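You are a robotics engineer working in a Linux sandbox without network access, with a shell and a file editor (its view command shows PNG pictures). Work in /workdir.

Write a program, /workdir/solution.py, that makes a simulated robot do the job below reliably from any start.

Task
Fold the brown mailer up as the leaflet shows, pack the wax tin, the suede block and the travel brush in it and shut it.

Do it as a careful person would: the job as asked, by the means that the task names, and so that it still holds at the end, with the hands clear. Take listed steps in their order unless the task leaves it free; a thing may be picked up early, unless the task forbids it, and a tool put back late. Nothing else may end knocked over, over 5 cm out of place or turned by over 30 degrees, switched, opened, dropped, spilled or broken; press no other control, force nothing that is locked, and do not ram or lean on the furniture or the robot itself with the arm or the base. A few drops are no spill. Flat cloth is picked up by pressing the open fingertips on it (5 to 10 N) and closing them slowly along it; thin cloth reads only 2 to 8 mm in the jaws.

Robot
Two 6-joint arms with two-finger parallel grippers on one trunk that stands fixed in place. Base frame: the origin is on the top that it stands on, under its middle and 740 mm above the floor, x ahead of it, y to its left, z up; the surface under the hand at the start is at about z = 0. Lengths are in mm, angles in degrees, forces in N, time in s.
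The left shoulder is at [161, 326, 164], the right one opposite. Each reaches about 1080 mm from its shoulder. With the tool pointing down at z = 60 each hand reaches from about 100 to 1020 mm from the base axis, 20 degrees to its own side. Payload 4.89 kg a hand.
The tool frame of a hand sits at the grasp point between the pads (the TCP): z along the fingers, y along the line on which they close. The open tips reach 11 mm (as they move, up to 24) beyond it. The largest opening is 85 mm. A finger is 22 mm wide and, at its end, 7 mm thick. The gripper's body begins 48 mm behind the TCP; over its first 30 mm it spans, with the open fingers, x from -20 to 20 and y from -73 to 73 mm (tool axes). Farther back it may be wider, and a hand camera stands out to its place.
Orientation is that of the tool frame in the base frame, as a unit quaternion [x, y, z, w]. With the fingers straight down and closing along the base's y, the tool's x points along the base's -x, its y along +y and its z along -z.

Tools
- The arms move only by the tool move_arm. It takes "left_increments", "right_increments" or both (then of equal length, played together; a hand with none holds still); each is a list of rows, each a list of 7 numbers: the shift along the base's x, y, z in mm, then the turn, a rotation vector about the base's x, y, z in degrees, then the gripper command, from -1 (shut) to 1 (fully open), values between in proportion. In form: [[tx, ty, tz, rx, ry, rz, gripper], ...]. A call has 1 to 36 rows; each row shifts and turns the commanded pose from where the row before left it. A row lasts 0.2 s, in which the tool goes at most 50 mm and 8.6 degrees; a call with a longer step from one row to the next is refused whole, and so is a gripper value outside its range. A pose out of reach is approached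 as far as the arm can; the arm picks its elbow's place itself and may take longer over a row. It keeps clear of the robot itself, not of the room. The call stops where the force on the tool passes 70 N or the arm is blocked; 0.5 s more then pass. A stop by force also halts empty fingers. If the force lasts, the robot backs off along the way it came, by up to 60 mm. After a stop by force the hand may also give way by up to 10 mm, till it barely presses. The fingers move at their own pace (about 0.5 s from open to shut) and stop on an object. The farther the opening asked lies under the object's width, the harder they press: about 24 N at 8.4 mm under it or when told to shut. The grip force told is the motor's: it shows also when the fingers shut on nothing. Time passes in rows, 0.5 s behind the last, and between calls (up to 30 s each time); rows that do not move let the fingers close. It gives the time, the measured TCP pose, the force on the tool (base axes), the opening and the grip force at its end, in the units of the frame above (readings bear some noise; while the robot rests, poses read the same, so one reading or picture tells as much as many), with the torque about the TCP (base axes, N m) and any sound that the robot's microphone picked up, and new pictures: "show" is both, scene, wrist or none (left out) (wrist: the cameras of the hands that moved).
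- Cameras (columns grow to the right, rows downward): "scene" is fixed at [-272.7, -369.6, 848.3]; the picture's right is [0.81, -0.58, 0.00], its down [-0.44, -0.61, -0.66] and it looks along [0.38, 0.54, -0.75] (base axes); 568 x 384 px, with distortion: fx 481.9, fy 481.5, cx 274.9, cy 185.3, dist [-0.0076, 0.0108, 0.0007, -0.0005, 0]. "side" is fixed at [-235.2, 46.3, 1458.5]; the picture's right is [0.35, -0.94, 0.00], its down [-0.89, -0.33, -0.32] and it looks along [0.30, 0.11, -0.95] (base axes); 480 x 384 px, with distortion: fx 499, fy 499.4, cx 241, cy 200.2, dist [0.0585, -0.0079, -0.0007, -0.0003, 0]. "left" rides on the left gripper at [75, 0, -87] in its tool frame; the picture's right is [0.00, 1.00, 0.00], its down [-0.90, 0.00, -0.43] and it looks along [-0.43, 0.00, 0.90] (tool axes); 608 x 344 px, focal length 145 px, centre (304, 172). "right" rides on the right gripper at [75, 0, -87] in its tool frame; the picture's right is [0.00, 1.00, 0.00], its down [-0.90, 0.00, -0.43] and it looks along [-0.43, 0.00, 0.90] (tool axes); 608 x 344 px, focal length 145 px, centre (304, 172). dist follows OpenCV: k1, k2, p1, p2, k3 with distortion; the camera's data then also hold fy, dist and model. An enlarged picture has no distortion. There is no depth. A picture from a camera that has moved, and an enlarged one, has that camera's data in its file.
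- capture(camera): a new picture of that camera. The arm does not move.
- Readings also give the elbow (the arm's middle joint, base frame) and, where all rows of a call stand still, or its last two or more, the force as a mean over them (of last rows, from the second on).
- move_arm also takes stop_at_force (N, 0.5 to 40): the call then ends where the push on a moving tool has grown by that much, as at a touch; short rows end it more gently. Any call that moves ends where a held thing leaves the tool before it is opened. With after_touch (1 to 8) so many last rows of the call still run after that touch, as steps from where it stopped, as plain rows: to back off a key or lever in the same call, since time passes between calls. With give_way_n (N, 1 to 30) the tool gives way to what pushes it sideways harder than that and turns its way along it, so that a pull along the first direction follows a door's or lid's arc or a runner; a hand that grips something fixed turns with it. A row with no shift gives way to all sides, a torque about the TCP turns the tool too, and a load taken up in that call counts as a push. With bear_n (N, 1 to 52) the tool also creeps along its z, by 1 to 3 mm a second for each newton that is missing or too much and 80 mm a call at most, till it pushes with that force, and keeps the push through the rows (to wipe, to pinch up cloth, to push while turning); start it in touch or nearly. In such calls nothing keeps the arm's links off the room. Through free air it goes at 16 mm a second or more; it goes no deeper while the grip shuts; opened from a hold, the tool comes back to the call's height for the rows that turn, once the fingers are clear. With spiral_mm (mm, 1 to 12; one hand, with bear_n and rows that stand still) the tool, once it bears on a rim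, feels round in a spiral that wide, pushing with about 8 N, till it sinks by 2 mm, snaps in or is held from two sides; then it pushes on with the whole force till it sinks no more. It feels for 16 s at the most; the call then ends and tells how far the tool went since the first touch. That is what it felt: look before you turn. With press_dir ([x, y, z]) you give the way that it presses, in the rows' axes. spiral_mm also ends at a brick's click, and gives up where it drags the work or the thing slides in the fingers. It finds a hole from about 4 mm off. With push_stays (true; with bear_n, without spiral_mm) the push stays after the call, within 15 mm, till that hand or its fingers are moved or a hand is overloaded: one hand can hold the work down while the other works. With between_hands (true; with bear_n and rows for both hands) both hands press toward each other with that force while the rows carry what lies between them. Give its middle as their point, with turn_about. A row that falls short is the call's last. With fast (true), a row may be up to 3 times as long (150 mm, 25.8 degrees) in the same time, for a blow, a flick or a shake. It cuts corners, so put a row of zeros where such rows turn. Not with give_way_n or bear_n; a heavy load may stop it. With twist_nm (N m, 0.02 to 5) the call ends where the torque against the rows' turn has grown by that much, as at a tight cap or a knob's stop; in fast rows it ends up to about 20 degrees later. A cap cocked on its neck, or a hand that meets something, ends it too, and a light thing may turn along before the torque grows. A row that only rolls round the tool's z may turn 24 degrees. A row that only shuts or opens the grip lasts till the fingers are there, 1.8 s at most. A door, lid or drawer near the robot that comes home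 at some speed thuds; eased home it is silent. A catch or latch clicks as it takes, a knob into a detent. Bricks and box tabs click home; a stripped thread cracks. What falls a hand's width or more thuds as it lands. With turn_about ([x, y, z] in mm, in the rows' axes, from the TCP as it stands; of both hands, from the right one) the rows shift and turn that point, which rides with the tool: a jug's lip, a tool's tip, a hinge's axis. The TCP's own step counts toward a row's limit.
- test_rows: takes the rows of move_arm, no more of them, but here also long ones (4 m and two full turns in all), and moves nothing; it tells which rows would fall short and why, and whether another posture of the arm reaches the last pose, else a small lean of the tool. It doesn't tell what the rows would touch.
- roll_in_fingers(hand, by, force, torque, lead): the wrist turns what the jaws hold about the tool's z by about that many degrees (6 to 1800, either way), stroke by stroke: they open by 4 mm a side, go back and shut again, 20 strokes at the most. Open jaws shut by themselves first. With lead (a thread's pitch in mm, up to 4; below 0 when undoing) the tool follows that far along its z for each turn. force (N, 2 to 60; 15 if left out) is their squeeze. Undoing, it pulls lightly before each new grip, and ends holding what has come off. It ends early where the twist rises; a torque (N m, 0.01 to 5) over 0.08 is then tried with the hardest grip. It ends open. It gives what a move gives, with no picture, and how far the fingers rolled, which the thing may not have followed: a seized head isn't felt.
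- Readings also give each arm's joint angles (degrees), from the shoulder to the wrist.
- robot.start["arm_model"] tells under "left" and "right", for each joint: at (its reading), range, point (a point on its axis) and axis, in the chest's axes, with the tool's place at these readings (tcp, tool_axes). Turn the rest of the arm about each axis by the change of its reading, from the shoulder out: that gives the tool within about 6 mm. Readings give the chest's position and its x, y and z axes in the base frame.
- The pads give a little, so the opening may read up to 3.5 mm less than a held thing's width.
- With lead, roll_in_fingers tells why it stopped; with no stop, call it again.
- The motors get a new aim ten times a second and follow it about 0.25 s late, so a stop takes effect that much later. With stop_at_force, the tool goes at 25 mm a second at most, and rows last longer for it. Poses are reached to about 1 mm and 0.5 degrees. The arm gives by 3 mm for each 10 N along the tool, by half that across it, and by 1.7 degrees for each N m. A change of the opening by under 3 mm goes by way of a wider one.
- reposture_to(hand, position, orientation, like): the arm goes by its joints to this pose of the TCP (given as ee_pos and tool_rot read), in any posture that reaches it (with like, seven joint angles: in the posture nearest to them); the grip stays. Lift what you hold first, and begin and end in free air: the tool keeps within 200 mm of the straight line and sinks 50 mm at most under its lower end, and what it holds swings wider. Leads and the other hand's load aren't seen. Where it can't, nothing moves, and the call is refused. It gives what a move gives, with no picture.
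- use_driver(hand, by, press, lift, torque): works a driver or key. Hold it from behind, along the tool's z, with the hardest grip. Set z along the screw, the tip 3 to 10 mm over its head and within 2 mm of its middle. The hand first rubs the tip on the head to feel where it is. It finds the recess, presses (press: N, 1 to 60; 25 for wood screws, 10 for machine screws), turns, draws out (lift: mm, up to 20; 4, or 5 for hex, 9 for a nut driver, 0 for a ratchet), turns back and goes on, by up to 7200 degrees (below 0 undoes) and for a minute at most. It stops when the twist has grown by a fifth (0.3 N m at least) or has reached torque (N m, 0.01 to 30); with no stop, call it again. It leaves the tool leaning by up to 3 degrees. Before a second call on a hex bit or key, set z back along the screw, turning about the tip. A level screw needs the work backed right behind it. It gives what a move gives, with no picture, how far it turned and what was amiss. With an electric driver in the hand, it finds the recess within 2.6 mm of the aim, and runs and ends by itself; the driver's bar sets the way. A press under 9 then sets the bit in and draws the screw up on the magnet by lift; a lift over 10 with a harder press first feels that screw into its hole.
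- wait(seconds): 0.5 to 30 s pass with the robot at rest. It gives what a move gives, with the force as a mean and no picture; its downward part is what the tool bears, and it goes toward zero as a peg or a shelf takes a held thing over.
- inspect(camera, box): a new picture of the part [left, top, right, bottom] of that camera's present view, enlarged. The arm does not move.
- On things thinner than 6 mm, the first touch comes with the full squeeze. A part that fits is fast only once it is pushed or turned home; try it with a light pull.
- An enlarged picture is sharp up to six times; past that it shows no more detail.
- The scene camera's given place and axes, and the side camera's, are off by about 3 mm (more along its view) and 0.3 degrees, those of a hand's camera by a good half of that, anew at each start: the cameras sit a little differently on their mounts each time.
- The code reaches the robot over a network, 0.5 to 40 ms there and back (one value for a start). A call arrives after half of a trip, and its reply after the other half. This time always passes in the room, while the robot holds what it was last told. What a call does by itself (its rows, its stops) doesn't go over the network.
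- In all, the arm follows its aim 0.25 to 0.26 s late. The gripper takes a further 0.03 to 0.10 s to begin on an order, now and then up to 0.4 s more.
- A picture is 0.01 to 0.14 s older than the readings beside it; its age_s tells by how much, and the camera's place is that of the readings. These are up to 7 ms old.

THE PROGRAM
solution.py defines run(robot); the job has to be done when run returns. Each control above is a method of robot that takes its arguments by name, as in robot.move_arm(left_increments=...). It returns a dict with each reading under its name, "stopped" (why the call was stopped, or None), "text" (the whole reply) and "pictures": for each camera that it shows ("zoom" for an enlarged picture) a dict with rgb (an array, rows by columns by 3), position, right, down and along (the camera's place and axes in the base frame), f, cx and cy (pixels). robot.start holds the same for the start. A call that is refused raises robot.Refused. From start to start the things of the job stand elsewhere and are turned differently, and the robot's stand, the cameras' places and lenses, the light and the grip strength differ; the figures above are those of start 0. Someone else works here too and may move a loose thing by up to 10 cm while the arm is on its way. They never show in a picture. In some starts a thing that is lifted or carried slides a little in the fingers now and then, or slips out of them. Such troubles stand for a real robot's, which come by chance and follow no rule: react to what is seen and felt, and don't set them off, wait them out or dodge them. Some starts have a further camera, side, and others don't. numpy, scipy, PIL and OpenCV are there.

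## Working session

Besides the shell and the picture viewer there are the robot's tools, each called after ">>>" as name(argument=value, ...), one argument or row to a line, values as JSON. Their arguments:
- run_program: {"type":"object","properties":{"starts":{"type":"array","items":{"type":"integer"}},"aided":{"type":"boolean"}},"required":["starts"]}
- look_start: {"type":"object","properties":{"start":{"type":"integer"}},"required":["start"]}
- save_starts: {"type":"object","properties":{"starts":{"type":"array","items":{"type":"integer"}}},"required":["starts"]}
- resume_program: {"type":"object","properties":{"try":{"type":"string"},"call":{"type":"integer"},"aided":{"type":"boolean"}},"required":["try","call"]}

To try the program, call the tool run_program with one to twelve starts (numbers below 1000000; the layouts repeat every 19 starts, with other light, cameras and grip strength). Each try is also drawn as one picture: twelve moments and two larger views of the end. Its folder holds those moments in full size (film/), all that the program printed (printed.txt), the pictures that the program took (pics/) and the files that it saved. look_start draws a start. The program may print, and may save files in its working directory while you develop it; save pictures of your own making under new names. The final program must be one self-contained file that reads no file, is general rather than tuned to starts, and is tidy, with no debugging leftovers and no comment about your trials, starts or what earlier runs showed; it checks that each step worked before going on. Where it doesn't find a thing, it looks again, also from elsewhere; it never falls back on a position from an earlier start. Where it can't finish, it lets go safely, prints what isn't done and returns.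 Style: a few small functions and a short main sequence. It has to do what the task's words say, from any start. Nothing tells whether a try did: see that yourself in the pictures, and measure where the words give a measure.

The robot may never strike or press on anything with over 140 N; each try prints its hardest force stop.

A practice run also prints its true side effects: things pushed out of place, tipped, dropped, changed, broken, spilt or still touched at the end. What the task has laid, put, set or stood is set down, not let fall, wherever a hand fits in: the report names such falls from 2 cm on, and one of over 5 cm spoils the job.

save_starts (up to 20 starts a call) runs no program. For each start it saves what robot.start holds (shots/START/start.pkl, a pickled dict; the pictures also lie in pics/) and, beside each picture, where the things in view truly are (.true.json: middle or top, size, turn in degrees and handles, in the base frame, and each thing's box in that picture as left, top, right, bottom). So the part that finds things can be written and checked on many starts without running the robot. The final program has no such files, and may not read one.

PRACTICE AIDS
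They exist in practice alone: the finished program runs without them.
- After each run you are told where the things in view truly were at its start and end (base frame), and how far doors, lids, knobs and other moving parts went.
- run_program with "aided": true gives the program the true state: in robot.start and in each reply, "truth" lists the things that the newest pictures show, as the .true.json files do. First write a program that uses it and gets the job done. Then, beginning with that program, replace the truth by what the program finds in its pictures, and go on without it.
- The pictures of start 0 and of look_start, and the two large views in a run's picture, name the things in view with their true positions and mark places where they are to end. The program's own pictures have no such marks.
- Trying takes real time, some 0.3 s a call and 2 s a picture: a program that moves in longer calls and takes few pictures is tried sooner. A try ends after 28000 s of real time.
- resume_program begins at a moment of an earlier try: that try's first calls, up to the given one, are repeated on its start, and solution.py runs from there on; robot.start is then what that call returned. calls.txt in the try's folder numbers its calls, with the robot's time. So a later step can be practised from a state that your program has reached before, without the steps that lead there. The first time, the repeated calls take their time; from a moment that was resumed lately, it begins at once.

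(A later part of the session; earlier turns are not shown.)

```bash
cd /workdir && wc -l src/*.py && cat src/a_motion.py src/b_room.py
```

```text
  208 src/a_motion.py
  110 src/b_room.py
  203 src/b_see.py
   91 src/b_spot.py
  152 src/b_track.py
  399 src/c_fold.py
  212 src/d_pack.py
  106 src/e_close.py
  167 src/f_main.py
 1648 total
"""Folds the brown mailer, packs the wax tin, the suede block and the travel brush in it, and shuts it.

The cameras on the hands fit a model of the mailer to what they see. The hands move in the mailer's own frame:
its origin lies in the middle of the floor, y points toward the lid, and x toward the right side wall.
Creases are bent past square and held there, since card springs back. Lengths are in mm, angles in degrees.
"""
import re
from collections import namedtuple
from contextlib import suppress

import cv2
import numpy as np
from scipy.ndimage import maximum_filter1d
from scipy.spatial.transform import Rotation

HANDS = {-1: "left", 1: "right"}
PAN_X, PAN_Y, ROOM_WALL = 60.0, 420.0, 700.0
CARD = 1.5


class Failed(Exception):
    """A step that went wrong and may be tried again."""


class GivenUp(Exception):
    """The job cannot be finished."""


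# ---- Moving the hands ----

def vec(*values):
    return np.array(values, float)


def unit(degrees):
    return vec(np.cos(np.radians(degrees)), np.sin(np.radians(degrees)))


def wrap(degrees, period=360):
    return (degrees + period / 2) % period - period / 2


def spin(x=0.0, y=0.0, z=0.0):
    return Rotation.from_rotvec(np.radians([x, y, z]))


def tip_reach(opening):
    """How far the fingertips stand beyond the tool's centre point."""
    return np.sqrt(57.5 ** 2 - (opening / 2 - 5.5) ** 2) - 33.1


def down(camera, lean_x=0.0, lean_y=0.0):
    """Fingers down, the camera toward that bearing, the wrist leaning toward +x and +y."""
    return spin(y=lean_x) * spin(x=-lean_y) * spin(z=camera) * spin(x=180)


def bearing(v):
    return np.degrees(np.arctan2(v[1], v[0]))


def pan_axis(hand):
    return vec(PAN_X, -hand * PAN_Y)


def stretch(hand, wrist):
    """The bearing in which that arm stretches to have its wrist there. The hand's camera cannot swing through it."""
    reach = wrist[:2] - pan_axis(hand)
    return bearing(reach) - hand * np.degrees(np.arcsin(min(1, 133.3 / np.linalg.norm(reach))))


# A waypoint: the point between the fingertips, the tool's turn, the opening, and mm per row to get there.
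Way = namedtuple("Way", "tip turn opening pace", defaults=(None, None, 45.0))


def along(way, distance, **changes):
    """The waypoint moved along its own fingers."""
    return way._replace(tip=way.tip + way.turn.apply([0, 0, distance]), **changes)


def level_with(way, z):
    return way._replace(tip=vec(*way.tip[:2], z))


def above(way, height, **changes):
    return way._replace(tip=way.tip + [0, 0, height], **changes)


class Arms:
    """Moves the hands (-1 left, 1 right) along waypoints given in a frame on the table."""

    def __init__(self, robot):
        self.robot, self.reading, self.clicked = robot, robot.start, False
        self.origin, self.axes, self.standing = vec(0, 0, 0), spin(), []
        self.opening = {h: float(np.clip(self.read(h, "opening"), 0, 85)) for h in HANDS}
        self.aim = {h: self.measured(h) for h in HANDS}

    def read(self, hand, name):
        return np.array(self.reading[f"{HANDS[hand]}_{name}"], float)

    def measured(self, hand):
        return self.read(hand, "ee_pos"), Rotation.from_quat(self.read(hand, "tool_rot"))

    def set_frame(self, x, y, yaw):
        self.origin, self.axes = vec(x, y, self.origin[2]), spin(z=yaw)

    def force(self, hand):
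        return self.axes.inv().apply(self.read(hand, "ft_force"))

    def stretch_way(self, hand):
        """The level direction in which that arm stretches out."""
        return self.axes.inv().apply([*unit(stretch(hand, self.aim[hand][0])), 0])[:2]

    def to_base(self, way):
        return way._replace(tip=self.origin + self.axes.apply(way.tip), turn=self.axes * way.turn)

    def from_base(self, way):
        return way._replace(tip=self.axes.inv().apply(way.tip - self.origin), turn=self.axes.inv() * way.turn)

    def local(self, pose, opening):
        tip = pose[0] + pose[1].apply([0, 0, tip_reach(opening)])
        return self.from_base(Way(tip, pose[1], opening))

    def at(self, hand):
        return self.local(self.aim[hand], self.opening[hand])

    def felt(self, hand):
        return self.local(self.measured(hand), float(np.clip(self.read(hand, "opening"), 0, 85)))

    def trust_reading(self, *hands):
        """In free air, count from where the hand really is, which cancels the arm's sag."""
        for hand in hands:
            self.aim[hand] = self.measured(hand)

    def poses(self, hand, ways):
        """One tool pose and opening for each row along the waypoints."""
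        here, out = self.at(hand), []
        for way in ways:
            if way.tip is None and way.opening is not None:
                way = along(here, tip_reach(way.opening) - tip_reach(here.opening), opening=way.opening)
            way = Way(*(old if new is None else new for old, new in zip(here, way)))
            shift, turn = np.subtract(way.tip, here.tip), (way.turn * here.turn.inv()).as_rotvec()
            sweep = np.degrees(np.linalg.norm(turn))
            count = max(np.linalg.norm(shift) / way.pace, sweep / min(8.0, way.pace), 1.0)
            for part in np.linspace(0, 1, int(np.ceil(count - 1e-6)) + 1)[1:]:
                opening = here.opening + part * (way.opening - here.opening)
                tip, tool, *_ = eased(hand, self.to_base(Way(here.tip + part * shift, Rotation.from_rotvec(part * turn) * here.turn)))
                out.append((tip - tool.apply([0, 0, tip_reach(opening)]), tool, opening))
            here = way
        return out

    def move(self, paths, **options):
        """Plays each hand's waypoints together. Where something slips from the fingers it goes on; the caller checks its grip."""
        plans = {h: self.poses(h, ways) for h, ways in paths.items()}
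        resting = {h: [(*self.aim[h], self.opening[h])] for h in HANDS if h not in plans}
        first, length, stops = 0, max(map(len, plans.values())), 0
        while first < length:
            steps = range(first, min(first + 36, length))
            rows = {f"{HANDS[h]}_increments": [self.row(h, *plan[min(i, len(plan) - 1)]) for i in steps] for h, plan in plans.items()}
            self.reading = self.robot.move_arm(**rows, **options)
            self.clicked |= "click" in self.reading["text"]
            stop = self.reading["stopped"] or "out of reach" * ("out of reach" in self.reading["text"])
            if not stop:
                first += 36
                continue
            stops, row = stops + 1, re.search(r"row (\d+)", stop)
            first += int(row.group(1)) - 1 if row else 0
            self.opening.update({h: plan[min(first, len(plan) - 1)][2] for h, plan in plans.items()})
            self.trust_reading(*HANDS)
            if "stop_at_force" in options:
                return
            if stops > 3 or "left the tool" not in stop:
                raise Failed(stop)
            plans.update(resting)

    def row(self, hand, place, tool, opening):
        """The next row for move_arm, shortened to what a row may do."""
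        shift, turn = place - self.aim[hand][0], np.degrees((tool * self.aim[hand][1].inv()).as_rotvec())
        part = min(1.0, 49.9 / (np.linalg.norm(shift) + 1e-9), 8.55 / (np.linalg.norm(turn) + 1e-9))
        self.aim[hand], self.opening[hand] = (self.aim[hand][0] + part * shift, spin(*part * turn) * self.aim[hand][1]), opening
        return [float(v) for v in (*part * shift, *part * turn, np.clip(opening / 42.5 - 1, -1, 1))]

    def go(self, hand, *ways, **options):
        return self.move({hand: ways}, **options)


def pause(seconds):
    return [Way(None)] * round(seconds / 0.2)


def rise(arms, height, *hands):
    """Lifts the hands straight up, if they are lower than that."""
    arms.move({h: [Way(vec(*arms.at(h).tip[:2], max(height, arms.at(h).tip[2])))] for h in hands})


def let_go(arms):
    """Sets down or frees whatever the hands hold, and lifts them off the work. The lower one, which may pin it, goes last."""
    for hand in sorted(HANDS, key=lambda h: -arms.at(h).tip[2]):
        width = float(arms.read(hand, "opening"))
        with suppress(Failed):
            if width > arms.opening[hand] + 1:
                if width > 12:
                    arms.go(hand, Way(arms.at(hand).tip * [1, 1, 0], pace=5), stop_at_force=5)
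                arms.go(hand, Way(None, opening=min(85, max(36, width + 12))), *pause(0.4))
            if arms.at(hand).tip[2] < 100:
                arms.go(hand, along(arms.at(hand), -45, pace=15))
        with suppress(Failed):
            rise(arms, 130, hand)
        arms.trust_reading(hand)


# ---- Room for the arms ----

def balls(*rods):
    """Rows of x, y, z and radius that fill these rods, each given by its ends and radius."""
    return np.vstack([np.linspace([*a, r], [*b, r], 2 + int(np.linalg.norm(np.subtract(a, b)) / 30)) for a, b, r in rods])


def gap(these, those):
    return (np.linalg.norm(these[:, None, :3] - those[None, :, :3], axis=2) - these[:, 3:] - those[:, 3]).min()


MAST = balls(((0, 0, 0), (0, 0, 30), 48), ((-60, 0, 75), (35, 0, 75), 25), ((10, 0, 80), (-110, 0, 850), 20))


def arm_shape(hand, way):
    """Balls for the arm's base and upper arm, its forearm and its hand, and the degrees that its joints have left."""
    mirror = vec(1, hand, 1, 1)
    tip, (camera, jaws, fingers) = way.tip * mirror[:3], way.turn.apply(np.eye(3)) * mirror[:3]
    wrist, shoulder = tip - 266 * fingers, vec(*pan_axis(1), 163)
    ahead, side = vec(*unit(stretch(1, wrist)), 0), vec(*unit(stretch(1, wrist) + 90), 0)
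    outer = np.cross(fingers, side) / np.linalg.norm(np.cross(fingers, side))
    knee = wrist - 100 * outer - 127 * side
    span = vec((knee - shoulder) @ ahead, knee[2] - 163)
    length = np.clip(np.linalg.norm(span), 40, 816)
    lift = unit(bearing(span) + np.degrees(np.arccos((425 ** 2 + length ** 2 - 392 ** 2) / (850 * length))))
    elbow = shoulder + 425 * (lift[0] * ahead + [0, 0, lift[1]])
    near = balls((shoulder - [0, 0, 143], shoulder, 62), (shoulder + 58 * side, shoulder + 158 * side, 60), (shoulder + 138 * side, elbow + 138 * side, 50))
    middle = balls((elbow + 20 * side, elbow + 150 * side, 57), (elbow + 7 * side, knee, 38))
    far = balls((knee - 20 * side, knee + 110 * side, 41), (wrist - 110 * outer, wrist - 10 * outer, 41), (wrist - 22 * fingers, tip - 114 * fingers, 41),
                (tip - 134 * fingers + 40 * camera, tip - 123 * fingers + 81 * camera, 24), (tip - 90 * fingers - 55 * jaws, tip - 90 * fingers + 55 * jaws, 20))
    twist = abs(bearing([-camera @ outer, camera @ np.cross(fingers, outer)]))
    return near * mirror, middle * mirror, far * mirror, min(175 - twist, (length - 118) / 2, (810 - length) / 2)


def room(hand, way, obstacles):
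    """About how many millimetres the arm has to spare at a waypoint in the base frame."""
    near, middle, far, joints = arm_shape(hand, way)
    whole = np.vstack([near, middle, far])
    return min(2 * joints, gap(near, far) - 45, gap(whole, MAST), gap(whole, obstacles),
               (far[:, 2] - far[:, 3]).min() + 10, ROOM_WALL - 10 - (far[:, 0] + far[:, 3]).max())


def roomiest(options, room_of, enough):
    """The first option that has room enough, else the one with the most."""
    tried = []
    for option in options:
        tried.append((room_of(option), option))
        if tried[-1][0] >= enough:
            break
    return max(tried, key=lambda pair: pair[0])[1]


def eased(hand, way):
    """The waypoint in the base frame, its wrist leaning outward a little if the arm would otherwise meet its own shoulder."""
    def spare(way):
        near, _, far, _ = arm_shape(hand, way)
        if (far[:, 0] + far[:, 3]).max() > ROOM_WALL:
            raise Failed("the arm would meet the wall")
        return gap(near, far) - 45

    axis = unit(bearing((way.tip - way.turn.apply([0, 0, 266]))[:2] - pan_axis(hand)) + 90)
    return roomiest((way._replace(turn=spin(*lean * axis) * way.turn) for lean in range(13)), spare, 2)


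def polar_path(hand, here, goal, height, wider):
    """Waypoints in the base frame, at one height, round the arm's own base and the way that the wrist can turn."""
    def polar(way):
        fingers, reach = way.turn.apply([0, 0, 1]), way.tip[:2] - pan_axis(hand)
        lean = vec(fingers[1], -fingers[0], 0) * np.degrees(np.arccos(min(1, -fingers[2]))) / (np.hypot(*fingers[:2]) + 1e-9)
        twist = bearing((spin(*-lean) * way.turn).apply([1, 0, 0])) - stretch(hand, way.tip - 266 * fingers)
        return vec(np.linalg.norm(reach), (hand * bearing(reach) + 120) % 360 - 120, twist % 360, *lean)

    start, end, ways = polar(here), polar(goal), []
    steps = int(np.abs((end - start) / [45, 2600 / max(start[0], end[0]), 7.5, 7.5, 7.5, 7.5]).max()) + 1
    for part in np.linspace(0, 1, steps + 1)[1:]:
        radius, angle, twist, *lean = start + part * (end - start)
        tip = vec(*pan_axis(hand) + (radius + wider * np.sin(np.pi * part)) * unit(hand * angle), height)
        ways.append(Way(tip, spin(*lean) * down(twist + stretch(hand, tip + spin(*lean).apply([0, 0, 266]))), goal.opening))
    return ways


# Balls round the fingertips, for the fingers and what they may hold.
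LOAD = np.array([(0, 0, 30, 40), *((*30 * unit(a), 0, 10) for a in range(0, 360, 60))])


def route(arms, hand, goal, height, things=(), skim=None):
    """Waypoints to the goal at that height, or higher or wider where the other arm, the leaflet or those things are in the way.
    Told a lower height to skim at, they keep as near to it as there is room, and end over the goal."""
    def room_on(ways):
        return min(min(gap(LOAD + (*way.tip, 0), obstacles), room(hand, way, obstacles)) for way in ways)

    here, obstacles = arms.at(hand), np.vstack([*arm_shape(-hand, arms.to_base(arms.at(-hand)))[:3], *arms.standing, *things])
    path = roomiest((polar_path(hand, arms.to_base(here), arms.to_base(goal), height + higher, wider)
                     for higher in (0, 50, 110, 180) for wider in (0, 50, -50, 100, -100, -150)), room_on, 10)
    if skim:
        lows = [roomiest((level_with(way, z) for z in np.arange(skim, way.tip[2], 8)), lambda low: room_on([low]), min(10, room_on([way]) - 2)).tip[2] for way in path]
        path = [level_with(way, z)._replace(pace=35) for way, z in zip(path, maximum_filter1d(lows, 3))]
    return [level_with(here, max(path[0].tip[2], here.tip[2])), *map(arms.from_base, path), *[goal] * (not skim)]


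def standing_by(arms, hand):
    return arms.from_base(Way(vec(340, -hand * 250, 280), down(180), 0))


def stand_by(arms, hand):
    goal = standing_by(arms, hand)
    if np.linalg.norm(goal.tip - arms.at(hand).tip) > 20:
        arms.go(hand, *route(arms, hand, goal, 280))
```

```bash
cd /workdir && cat src/b_track.py src/f_main.py
```

```text
# ---- Keeping track of the scene ----

LEAFLET_SLOPE = 0.3


class Table(Area):
    """A map of the table top: how far it reaches, where it is bare, and what stands on it."""

    def __init__(self, pictures, shape):
        super().__init__((-200, -800), (760, 800), 5)
        seen = np.max([self.seen(p, "table", 0) for p in pictures], axis=0) > 0.5
        seen = (self.clearance(self.clearance(~seen) > 15) <= 15) | self.marked(folded(shape, CORNERS))
        columns, rows = (np.flatnonzero(counts > 0.3 * counts.max()) for counts in (seen.sum(axis=0), seen.sum(axis=1)))
        self.top = np.zeros(seen.shape, bool)
        self.top[rows[0]:rows[-1], columns[0]:columns[-1]] = True
        self.edge = self.xy[0, columns[-1], 0]
        self.bare = self.top & (self.clearance(self.clearance(seen) > 35) > 55)
        covered = self.top & (seen == 0) & (self.xy[..., 0] > 280)
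        _, patches, sizes, _ = cv2.connectedComponentsWithStats(np.uint8(covered))
        self.tall = self.clearance(self.clearance(covered & (sizes[patches, 4] > 1000)) > 50) > 50
        rim = self.xy[self.tall & (self.clearance(~self.tall) < 40)][::60]
        self.standing = [(x + LEAFLET_SLOPE * z, y, z, 15) for x, y in rim for z in (20, 75, 130, 185, 240)]


# Places from which the hands look over the table: ahead, aside, up, and the wrist's lean.
VIEWS = (((270, 150, 300, 25), (360, 330, 310, 35)), ((340, 110, 330, 38), (400, 430, 330, 15)), ((320, 160, 215, 0),))
SWAYING = {"front": 2, "back": 3, "lid": 4, "tuck": 4, **{f"{side} {part}": 4 for side in HANDS.values() for part in ("front ear", "back ear", "wing")}}


class Eyes:
    """Keeps track of the table, the mailer and the items with the cameras on the hands."""

    def __init__(self, arms):
        self.arms, self.items, self.shunned, self.cast = arms, {}, [], {}
        self.mount = {h: mount_error(arms.reading["pictures"][name], *arms.measured(h)) for h, name in HANDS.items()}
        self.shape, self.table, self.recognised = flat(0, 0, 0), None, False

    def picture(self, hand):
        picture = self.arms.robot.capture(camera=HANDS[hand])["pictures"][HANDS[hand]]
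        if hand not in self.cast:
            self.cast[hand] = colour_cast(picture)
        return tinted({**picture, "position": picture["position"] + self.mount[hand] @ camera_axes(picture)}, self.cast[hand])

    def overview(self, views):
        pictures, arms = [], self.arms
        for x, y, z, lean in views:
            arms.move({h: route(arms, h, arms.from_base(Way(vec(x, -h * y, z), down(180, lean), 0)), 330) for h in HANDS})
            pictures += [self.picture(h) for h in HANDS]
        return pictures

    def seek_blank(self, pictures):
        """Seeks the blank all over the table, and tells whether the pictures show it."""
        score, pose = spot_blank(pictures)
        if score > 0.6:
            self.shape.update(zip(("x", "y", "yaw"), pose))
            self.follow(pictures=pictures)
        return score > 0.6

    def survey(self):
        """Finds the flat blank, maps the table and finds the items."""
        pictures = []
        for views in VIEWS:
            pictures += self.overview(views)
            if self.seek_blank(pictures):
                self.table = Table(pictures, self.shape)
                self.arms.standing = self.table.standing
                for name in ITEMS:
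                    self.search(name, pictures)
                return
        raise GivenUp("the mailer is not to be seen")

    def pose(self):
        return vec(self.shape["x"], self.shape["y"], wrap(self.shape["yaw"]))

    def off(self, pose):
        """The most that the mailer is off a pose, in millimetres or degrees."""
        return np.abs(wrap(self.pose() - pose)).max()

    def follow(self, angles=(), pictures=None):
        """Measures the mailer afresh, after a step that was to bring creases to these angles; the hands' frame goes with it."""
        pictures, angles = pictures or [self.picture(h) for h in HANDS], dict(angles)
        doubts = {"x": 6, "y": 6, "yaw": 3, **{k: v for k, v in SWAYING.items() if abs(self.shape[k]) > 5}, **dict.fromkeys(angles, 6)}
        shape = bent_onto(self.shape, self.shape, angles, pictures)
        moved = shifted_onto(shape, pictures)
        if agreement(moved, pictures) > 1.1 * agreement(shape, pictures):
            shape = shifted_onto(bent_onto(moved, self.shape, angles, pictures), pictures)
        shape, errors = fitted(shape, doubts, pictures)
        self.recognised = (np.abs(errors) < 2.5).sum() > max(20, len(errors) / 2)
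        if self.recognised:
            self.shape.update({k: shape[k] for k in ("x", "y", "yaw", *angles)})
        self.arms.set_frame(*self.pose())
        return self.shape

    def look_over(self, angles):
        """Measures the mailer from both sides, and from farther off if it does not look as it should. The ears do not show from there."""
        angles = {k: angle for k, angle in angles.items() if not k.endswith("ear")}
        for views in VIEWS[::-1]:
            pictures = self.overview(views)
            self.follow(angles, pictures)
            if not self.recognised and self.shape["back"] < 30:
                self.seek_blank(pictures)
            if self.recognised:
                return self.shape
        raise GivenUp("the mailer no longer has a shape that can be worked on")

    def apart(self, name, area, distance=24):
        """The cells of an area that lie so far from the other items."""
        return np.all([area.distance(pose) > distance for other, pose in self.items.items() if other != name], axis=0)

    def search(self, name, pictures=None):
        """Looks for an item all over the table, from other places too if need be. What shows round the mast counts less."""
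        table = self.table
        likely = (table.top & ~table.tall & self.apart(name, table)) * np.where(table.distance((-40, 0)) < 105, 0.5, 1)
        for views in VIEWS * 2:
            score, pose = spot_item(ITEMS[name], pictures or self.overview(views), table, likely, range(0, 180, 10))
            if score > 0.15:
                self.items[name] = pose
                return
            pictures = None
        raise GivenUp(f"the {name} is not to be seen")

    def close_look(self, name, picture, near):
        """The exact pose of an item that lies near a place, or None. One that has tumbled is known by its outline alone."""
        item, wide = ITEMS[name], Area(near[:2] - 190, near[:2] + 190, 2.5)
        tumbled = item._replace(marks=[Mark("thing", [item.outline], item.size[2], 0.25, 0.9)])
        for looks, reach in ((item, 130), (tumbled, 25)):
            likely = self.apart(name, wide) * (wide.distance(near) < reach) * (1 - wide.distance(near) / 400)
            pose = spot_item(looks, [picture], wide, likely, range(0, 180, 10), near)[1]
            narrow = Area(pose[:2] - 70, pose[:2] + 70, 1)
            score, pose = spot_item(looks, [picture], narrow, narrow.distance(pose) < 14, pose[2] + np.arange(-12, 13, 1.5), pose)
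            if score > 0.4:
                return pose

    def relocate(self, name, picture, near):
        """Notes where an item lies now. Tells whether the picture showed it close by; else it is sought all over the table."""
        pose = self.close_look(name, picture, near)
        if pose is None:
            self.search(name)
        else:
            self.items[name] = pose
        return pose is not None

    def obstacles(self, name=None):
        """Balls for what stands on the table, the mailer's raised panels and the other items."""
        found = [*self.table.standing, *((*p, 3) for p in np.vstack(folded(self.shape, EDGES))[::4] if p[2] > 8)]
        for other, pose in self.items.items():
            length, width, _ = ITEMS[other].size
            if other != name:
                found += [(*(pose[:2] + part * (length - width) * unit(pose[2])), 10, width / 2) for part in (-0.5, 0, 0.5)]
        return np.array(found)


# ---- Bringing the mailer to where both arms reach it ----

def work_spot(table):
    """Where both arms reach all round the blank, as far as the table's edge and what stands on it allow."""
    spots = [vec(min(240, table.edge - 60) - 6 * k, -16 - 3 * k, -90) for k in range(8)]
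    return roomiest(spots, lambda spot: table.clearance(table.tall)[table.marked(folded({**flat(*spot), "tuck": 58}, CORNERS)) > 0].min(), 5)


def between(*poses):
    """Poses on the way through these."""
    return [a + part * vec(*(b - a)[:2], wrap(b[2] - a[2])) for a, b in zip(poses, poses[1:]) for part in np.linspace(0, 1, 7)]


def drags(eyes):
    """The flaps by which the blank is dragged to the work spot, each with the poses on the way; a raised front wall goes round the mast."""
    here, work = eyes.pose(), work_spot(eyes.table)
    if -170 < here[2] < -10:
        return [(TUCK_FLAP, between(here, *[vec(work[0], 70, here[2])] * int(eyes.shape["front"] > 10), work))]
    turned = vec(min(eyes.table.edge - 143, 180), 100, -150)
    return [(FRONT_FLAP, between(here, vec(205, -55, 135), turned)), (TUCK_FLAP, between(turned, vec(work[0], 70, -150), work))]


def drag(arms, eyes, poses):
    """Drags the blank through these poses by the pinched flap."""
    grip = arms.at(1)
    for pose in poses:
        arms.go(1, arms.from_base(Way(vec(*placed(grip.tip[None], *pose)[0], grip.tip[2]), spin(z=pose[2]) * grip.turn, pace=20)))
        eyes.shape.update(zip(("x", "y", "yaw"), pose))
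        check_pinch(arms)
    eyes.follow()


def slide_blank(arms, eyes, toward):
    """Slides the blank some way toward a place, under the right hand's open fingertips."""
    touch = Way(vec(25, -30, CARD), down(-90), 85)
    way = (toward - eyes.pose())[:2]
    shift = min(110, 1.3 * np.linalg.norm(way)) * unit(bearing(way))
    end = arms.from_base(arms.to_base(touch)._replace(tip=arms.to_base(touch).tip + (*shift, 0)))
    stand_by(arms, -1)
    arms.go(1, *route(arms, 1, above(touch, 6), 90))
    arms.trust_reading(1)
    arms.go(1, touch._replace(pace=3))
    arms.go(1, *pause(0.6), end._replace(pace=5), bear_n=8)
    arms.trust_reading(1)
    arms.go(1, above(end, 90))
    eyes.shape.update(zip("xy", eyes.pose()[:2] + 0.7 * shift))
    eyes.follow()


def turn_blank(arms, eyes, poses):
    """Drags the blank round by its front wall, and lets that spring back between the open jaws."""
    if eyes.pose()[0] < 90:
        raise Failed("the blank lies too near the robot for both hands")
    grab_flap(arms, eyes, FRONT_FLAP)
    arms.go(1, pinch(FRONT_FLAP, 90, pace=6))
    eyes.shape["front"] = 90
    drag(arms, eyes, poses)
    arms.go(1, Way(None, opening=85), *pause(0.4), along(arms.at(1), -60, opening=85), Way(vec(0, 60, 110)))
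    eyes.shape["front"] = 49
    eyes.follow()


def fetch_blank(arms, eyes):
    """Clears the way and drags the blank to the work spot, where the right hand keeps hold of the tuck flap.
    Where no flap can be had, the blank is first slid part of the way."""
    for _ in range(10):
        ways = drags(eyes)
        clear_away(arms, eyes, footprint(eyes.table, [flat(*pose) for _, poses in ways for pose in poses], 35))
        flap, poses = ways[0]
        if not eyes.recognised:
            eyes.look_over({k: eyes.shape[k] for k in ("front", "tuck") if eyes.shape[k] > 5})
        if eyes.off(poses[0]) > 15:
            continue
        try:
            if flap is FRONT_FLAP:
                turn_blank(arms, eyes, poses[1:])
                continue
            grab_raised_tuck(arms, eyes) if eyes.shape["back"] > 6 else grab_flap(arms, eyes, flap)
            drag(arms, eyes, poses[1:])
            if eyes.off(poses[-1]) < 8:
                return
        except Failed:
            pass
        let_go(arms)
        eyes.follow({flap.crease: eyes.shape[flap.crease] / 2})
        if eyes.recognised and eyes.off(poses[0]) < 15 and eyes.off(poses[6]) > 12:
            with suppress(Failed):
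                slide_blank(arms, eyes, poses[6])
    raise GivenUp("the blank could not be brought to the work spot")


def recentre(arms, eyes):
    """Drags the open tray back to the work spot by its front wall, if it has strayed."""
    work, front = work_spot(eyes.table), eyes.shape["front"]
    if front > 60 and eyes.shape["lid"] < 10 and (np.abs(wrap(eyes.pose() - work)) > (22, 22, 10)).any():
        grip = Way(vec(30, -HINGE_Y - 40 * unit(front)[0], 38), down(0), 40)
        let_go(arms)
        stand_by(arms, -1)
        arms.go(1, *route(arms, 1, above(grip, 45), 130))
        close_on(arms, grip)
        drag(arms, eyes, between(eyes.pose(), work)[1:])
        arms.go(1, Way(None, opening=40), *pause(0.4), above(arms.at(1), 70, opening=40))
        look_out(arms)
        eyes.follow({"front": front})


# ---- The job ----

def fold(arms, eyes, step, *where, to, within, also=(), tries=3):
    """Repeats a step until the creases are seen at the angles that it is to give them; others also move with it.
    What looks wrong from where the hands end is first looked at from both sides."""
    def wrong(seen):
        return ", ".join(f"the {k} crease stands at {seen[k]:.0f} instead of {to[k]} degrees" for k in to if abs(seen[k] - to[k]) > within)

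    angles = {**to, **dict(also)}
    for _ in range(tries):
        with suppress(Failed):
            recentre(arms, eyes)
            step(arms, eyes, *where)
            if not wrong(eyes.follow(angles)):
                break
        let_go(arms)
        if not wrong(eyes.look_over(angles)):
            break
    else:
        raise GivenUp(wrong(eyes.shape))
    eyes.shape.update(angles)


def both(part, angle):
    return {f"{side} {part}": angle for side in HANDS.values()}


def fold_tray(arms, eyes):
    eyes.survey()
    fold(arms, eyes, fold_back_wall, to={"back": 81, "lid": -38}, within=14, also={"tuck": 40, **both("back ear", -12)}, tries=4)
    fold(arms, eyes, fold_front_wall, to={"front": 88}, within=14, also=both("front ear", -15))
    for hand in (1, -1):
        fold(arms, eyes, fold_ears, hand, to={f"{HANDS[hand]} {wall} ear": 90 for wall in ("front", "back")}, within=20)
    fold(arms, eyes, right_walls, to=UPRIGHT, within=8, also={"lid": -36})
    for hand in (1, -1):
        fold(arms, eyes, fold_side, hand, to=side_angles(hand), within=14, also=UPRIGHT, tries=4)


def close_box(arms, eyes):
    for hand in (1, -1):
        fold(arms, eyes, fold_wing, hand, to={f"{HANDS[hand]} wing": 92}, within=25, also={"lid": -9, "back": 85, "tuck": 38})
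    fold(arms, eyes, swing_lid, to={"lid": 37}, within=14, also={"tuck": 45, "back": 90})
    fold(arms, eyes, crease_tuck, to={"tuck": 62}, within=11)
    fold(arms, eyes, shut_lid, to={"lid": 90, "tuck": 90}, within=13, also={"front": 85}, tries=4)
    fold(arms, eyes, square_up, to={"lid": 90, "front": 88}, within=13, tries=2)


def run(robot):
    arms = Arms(robot)
    eyes = Eyes(arms)
    to_do = {"folding the mailer": fold_tray, "packing it": pack, "shutting it": close_box}
    try:
        for name in list(to_do):
            to_do[name](arms, eyes)
            del to_do[name]
        print("The mailer is folded, packed and shut.")
    except (Failed, GivenUp, robot.Refused) as trouble:
        print(f"Not done: {', '.join(to_do)} ({trouble}).")
        let_go(arms)
```

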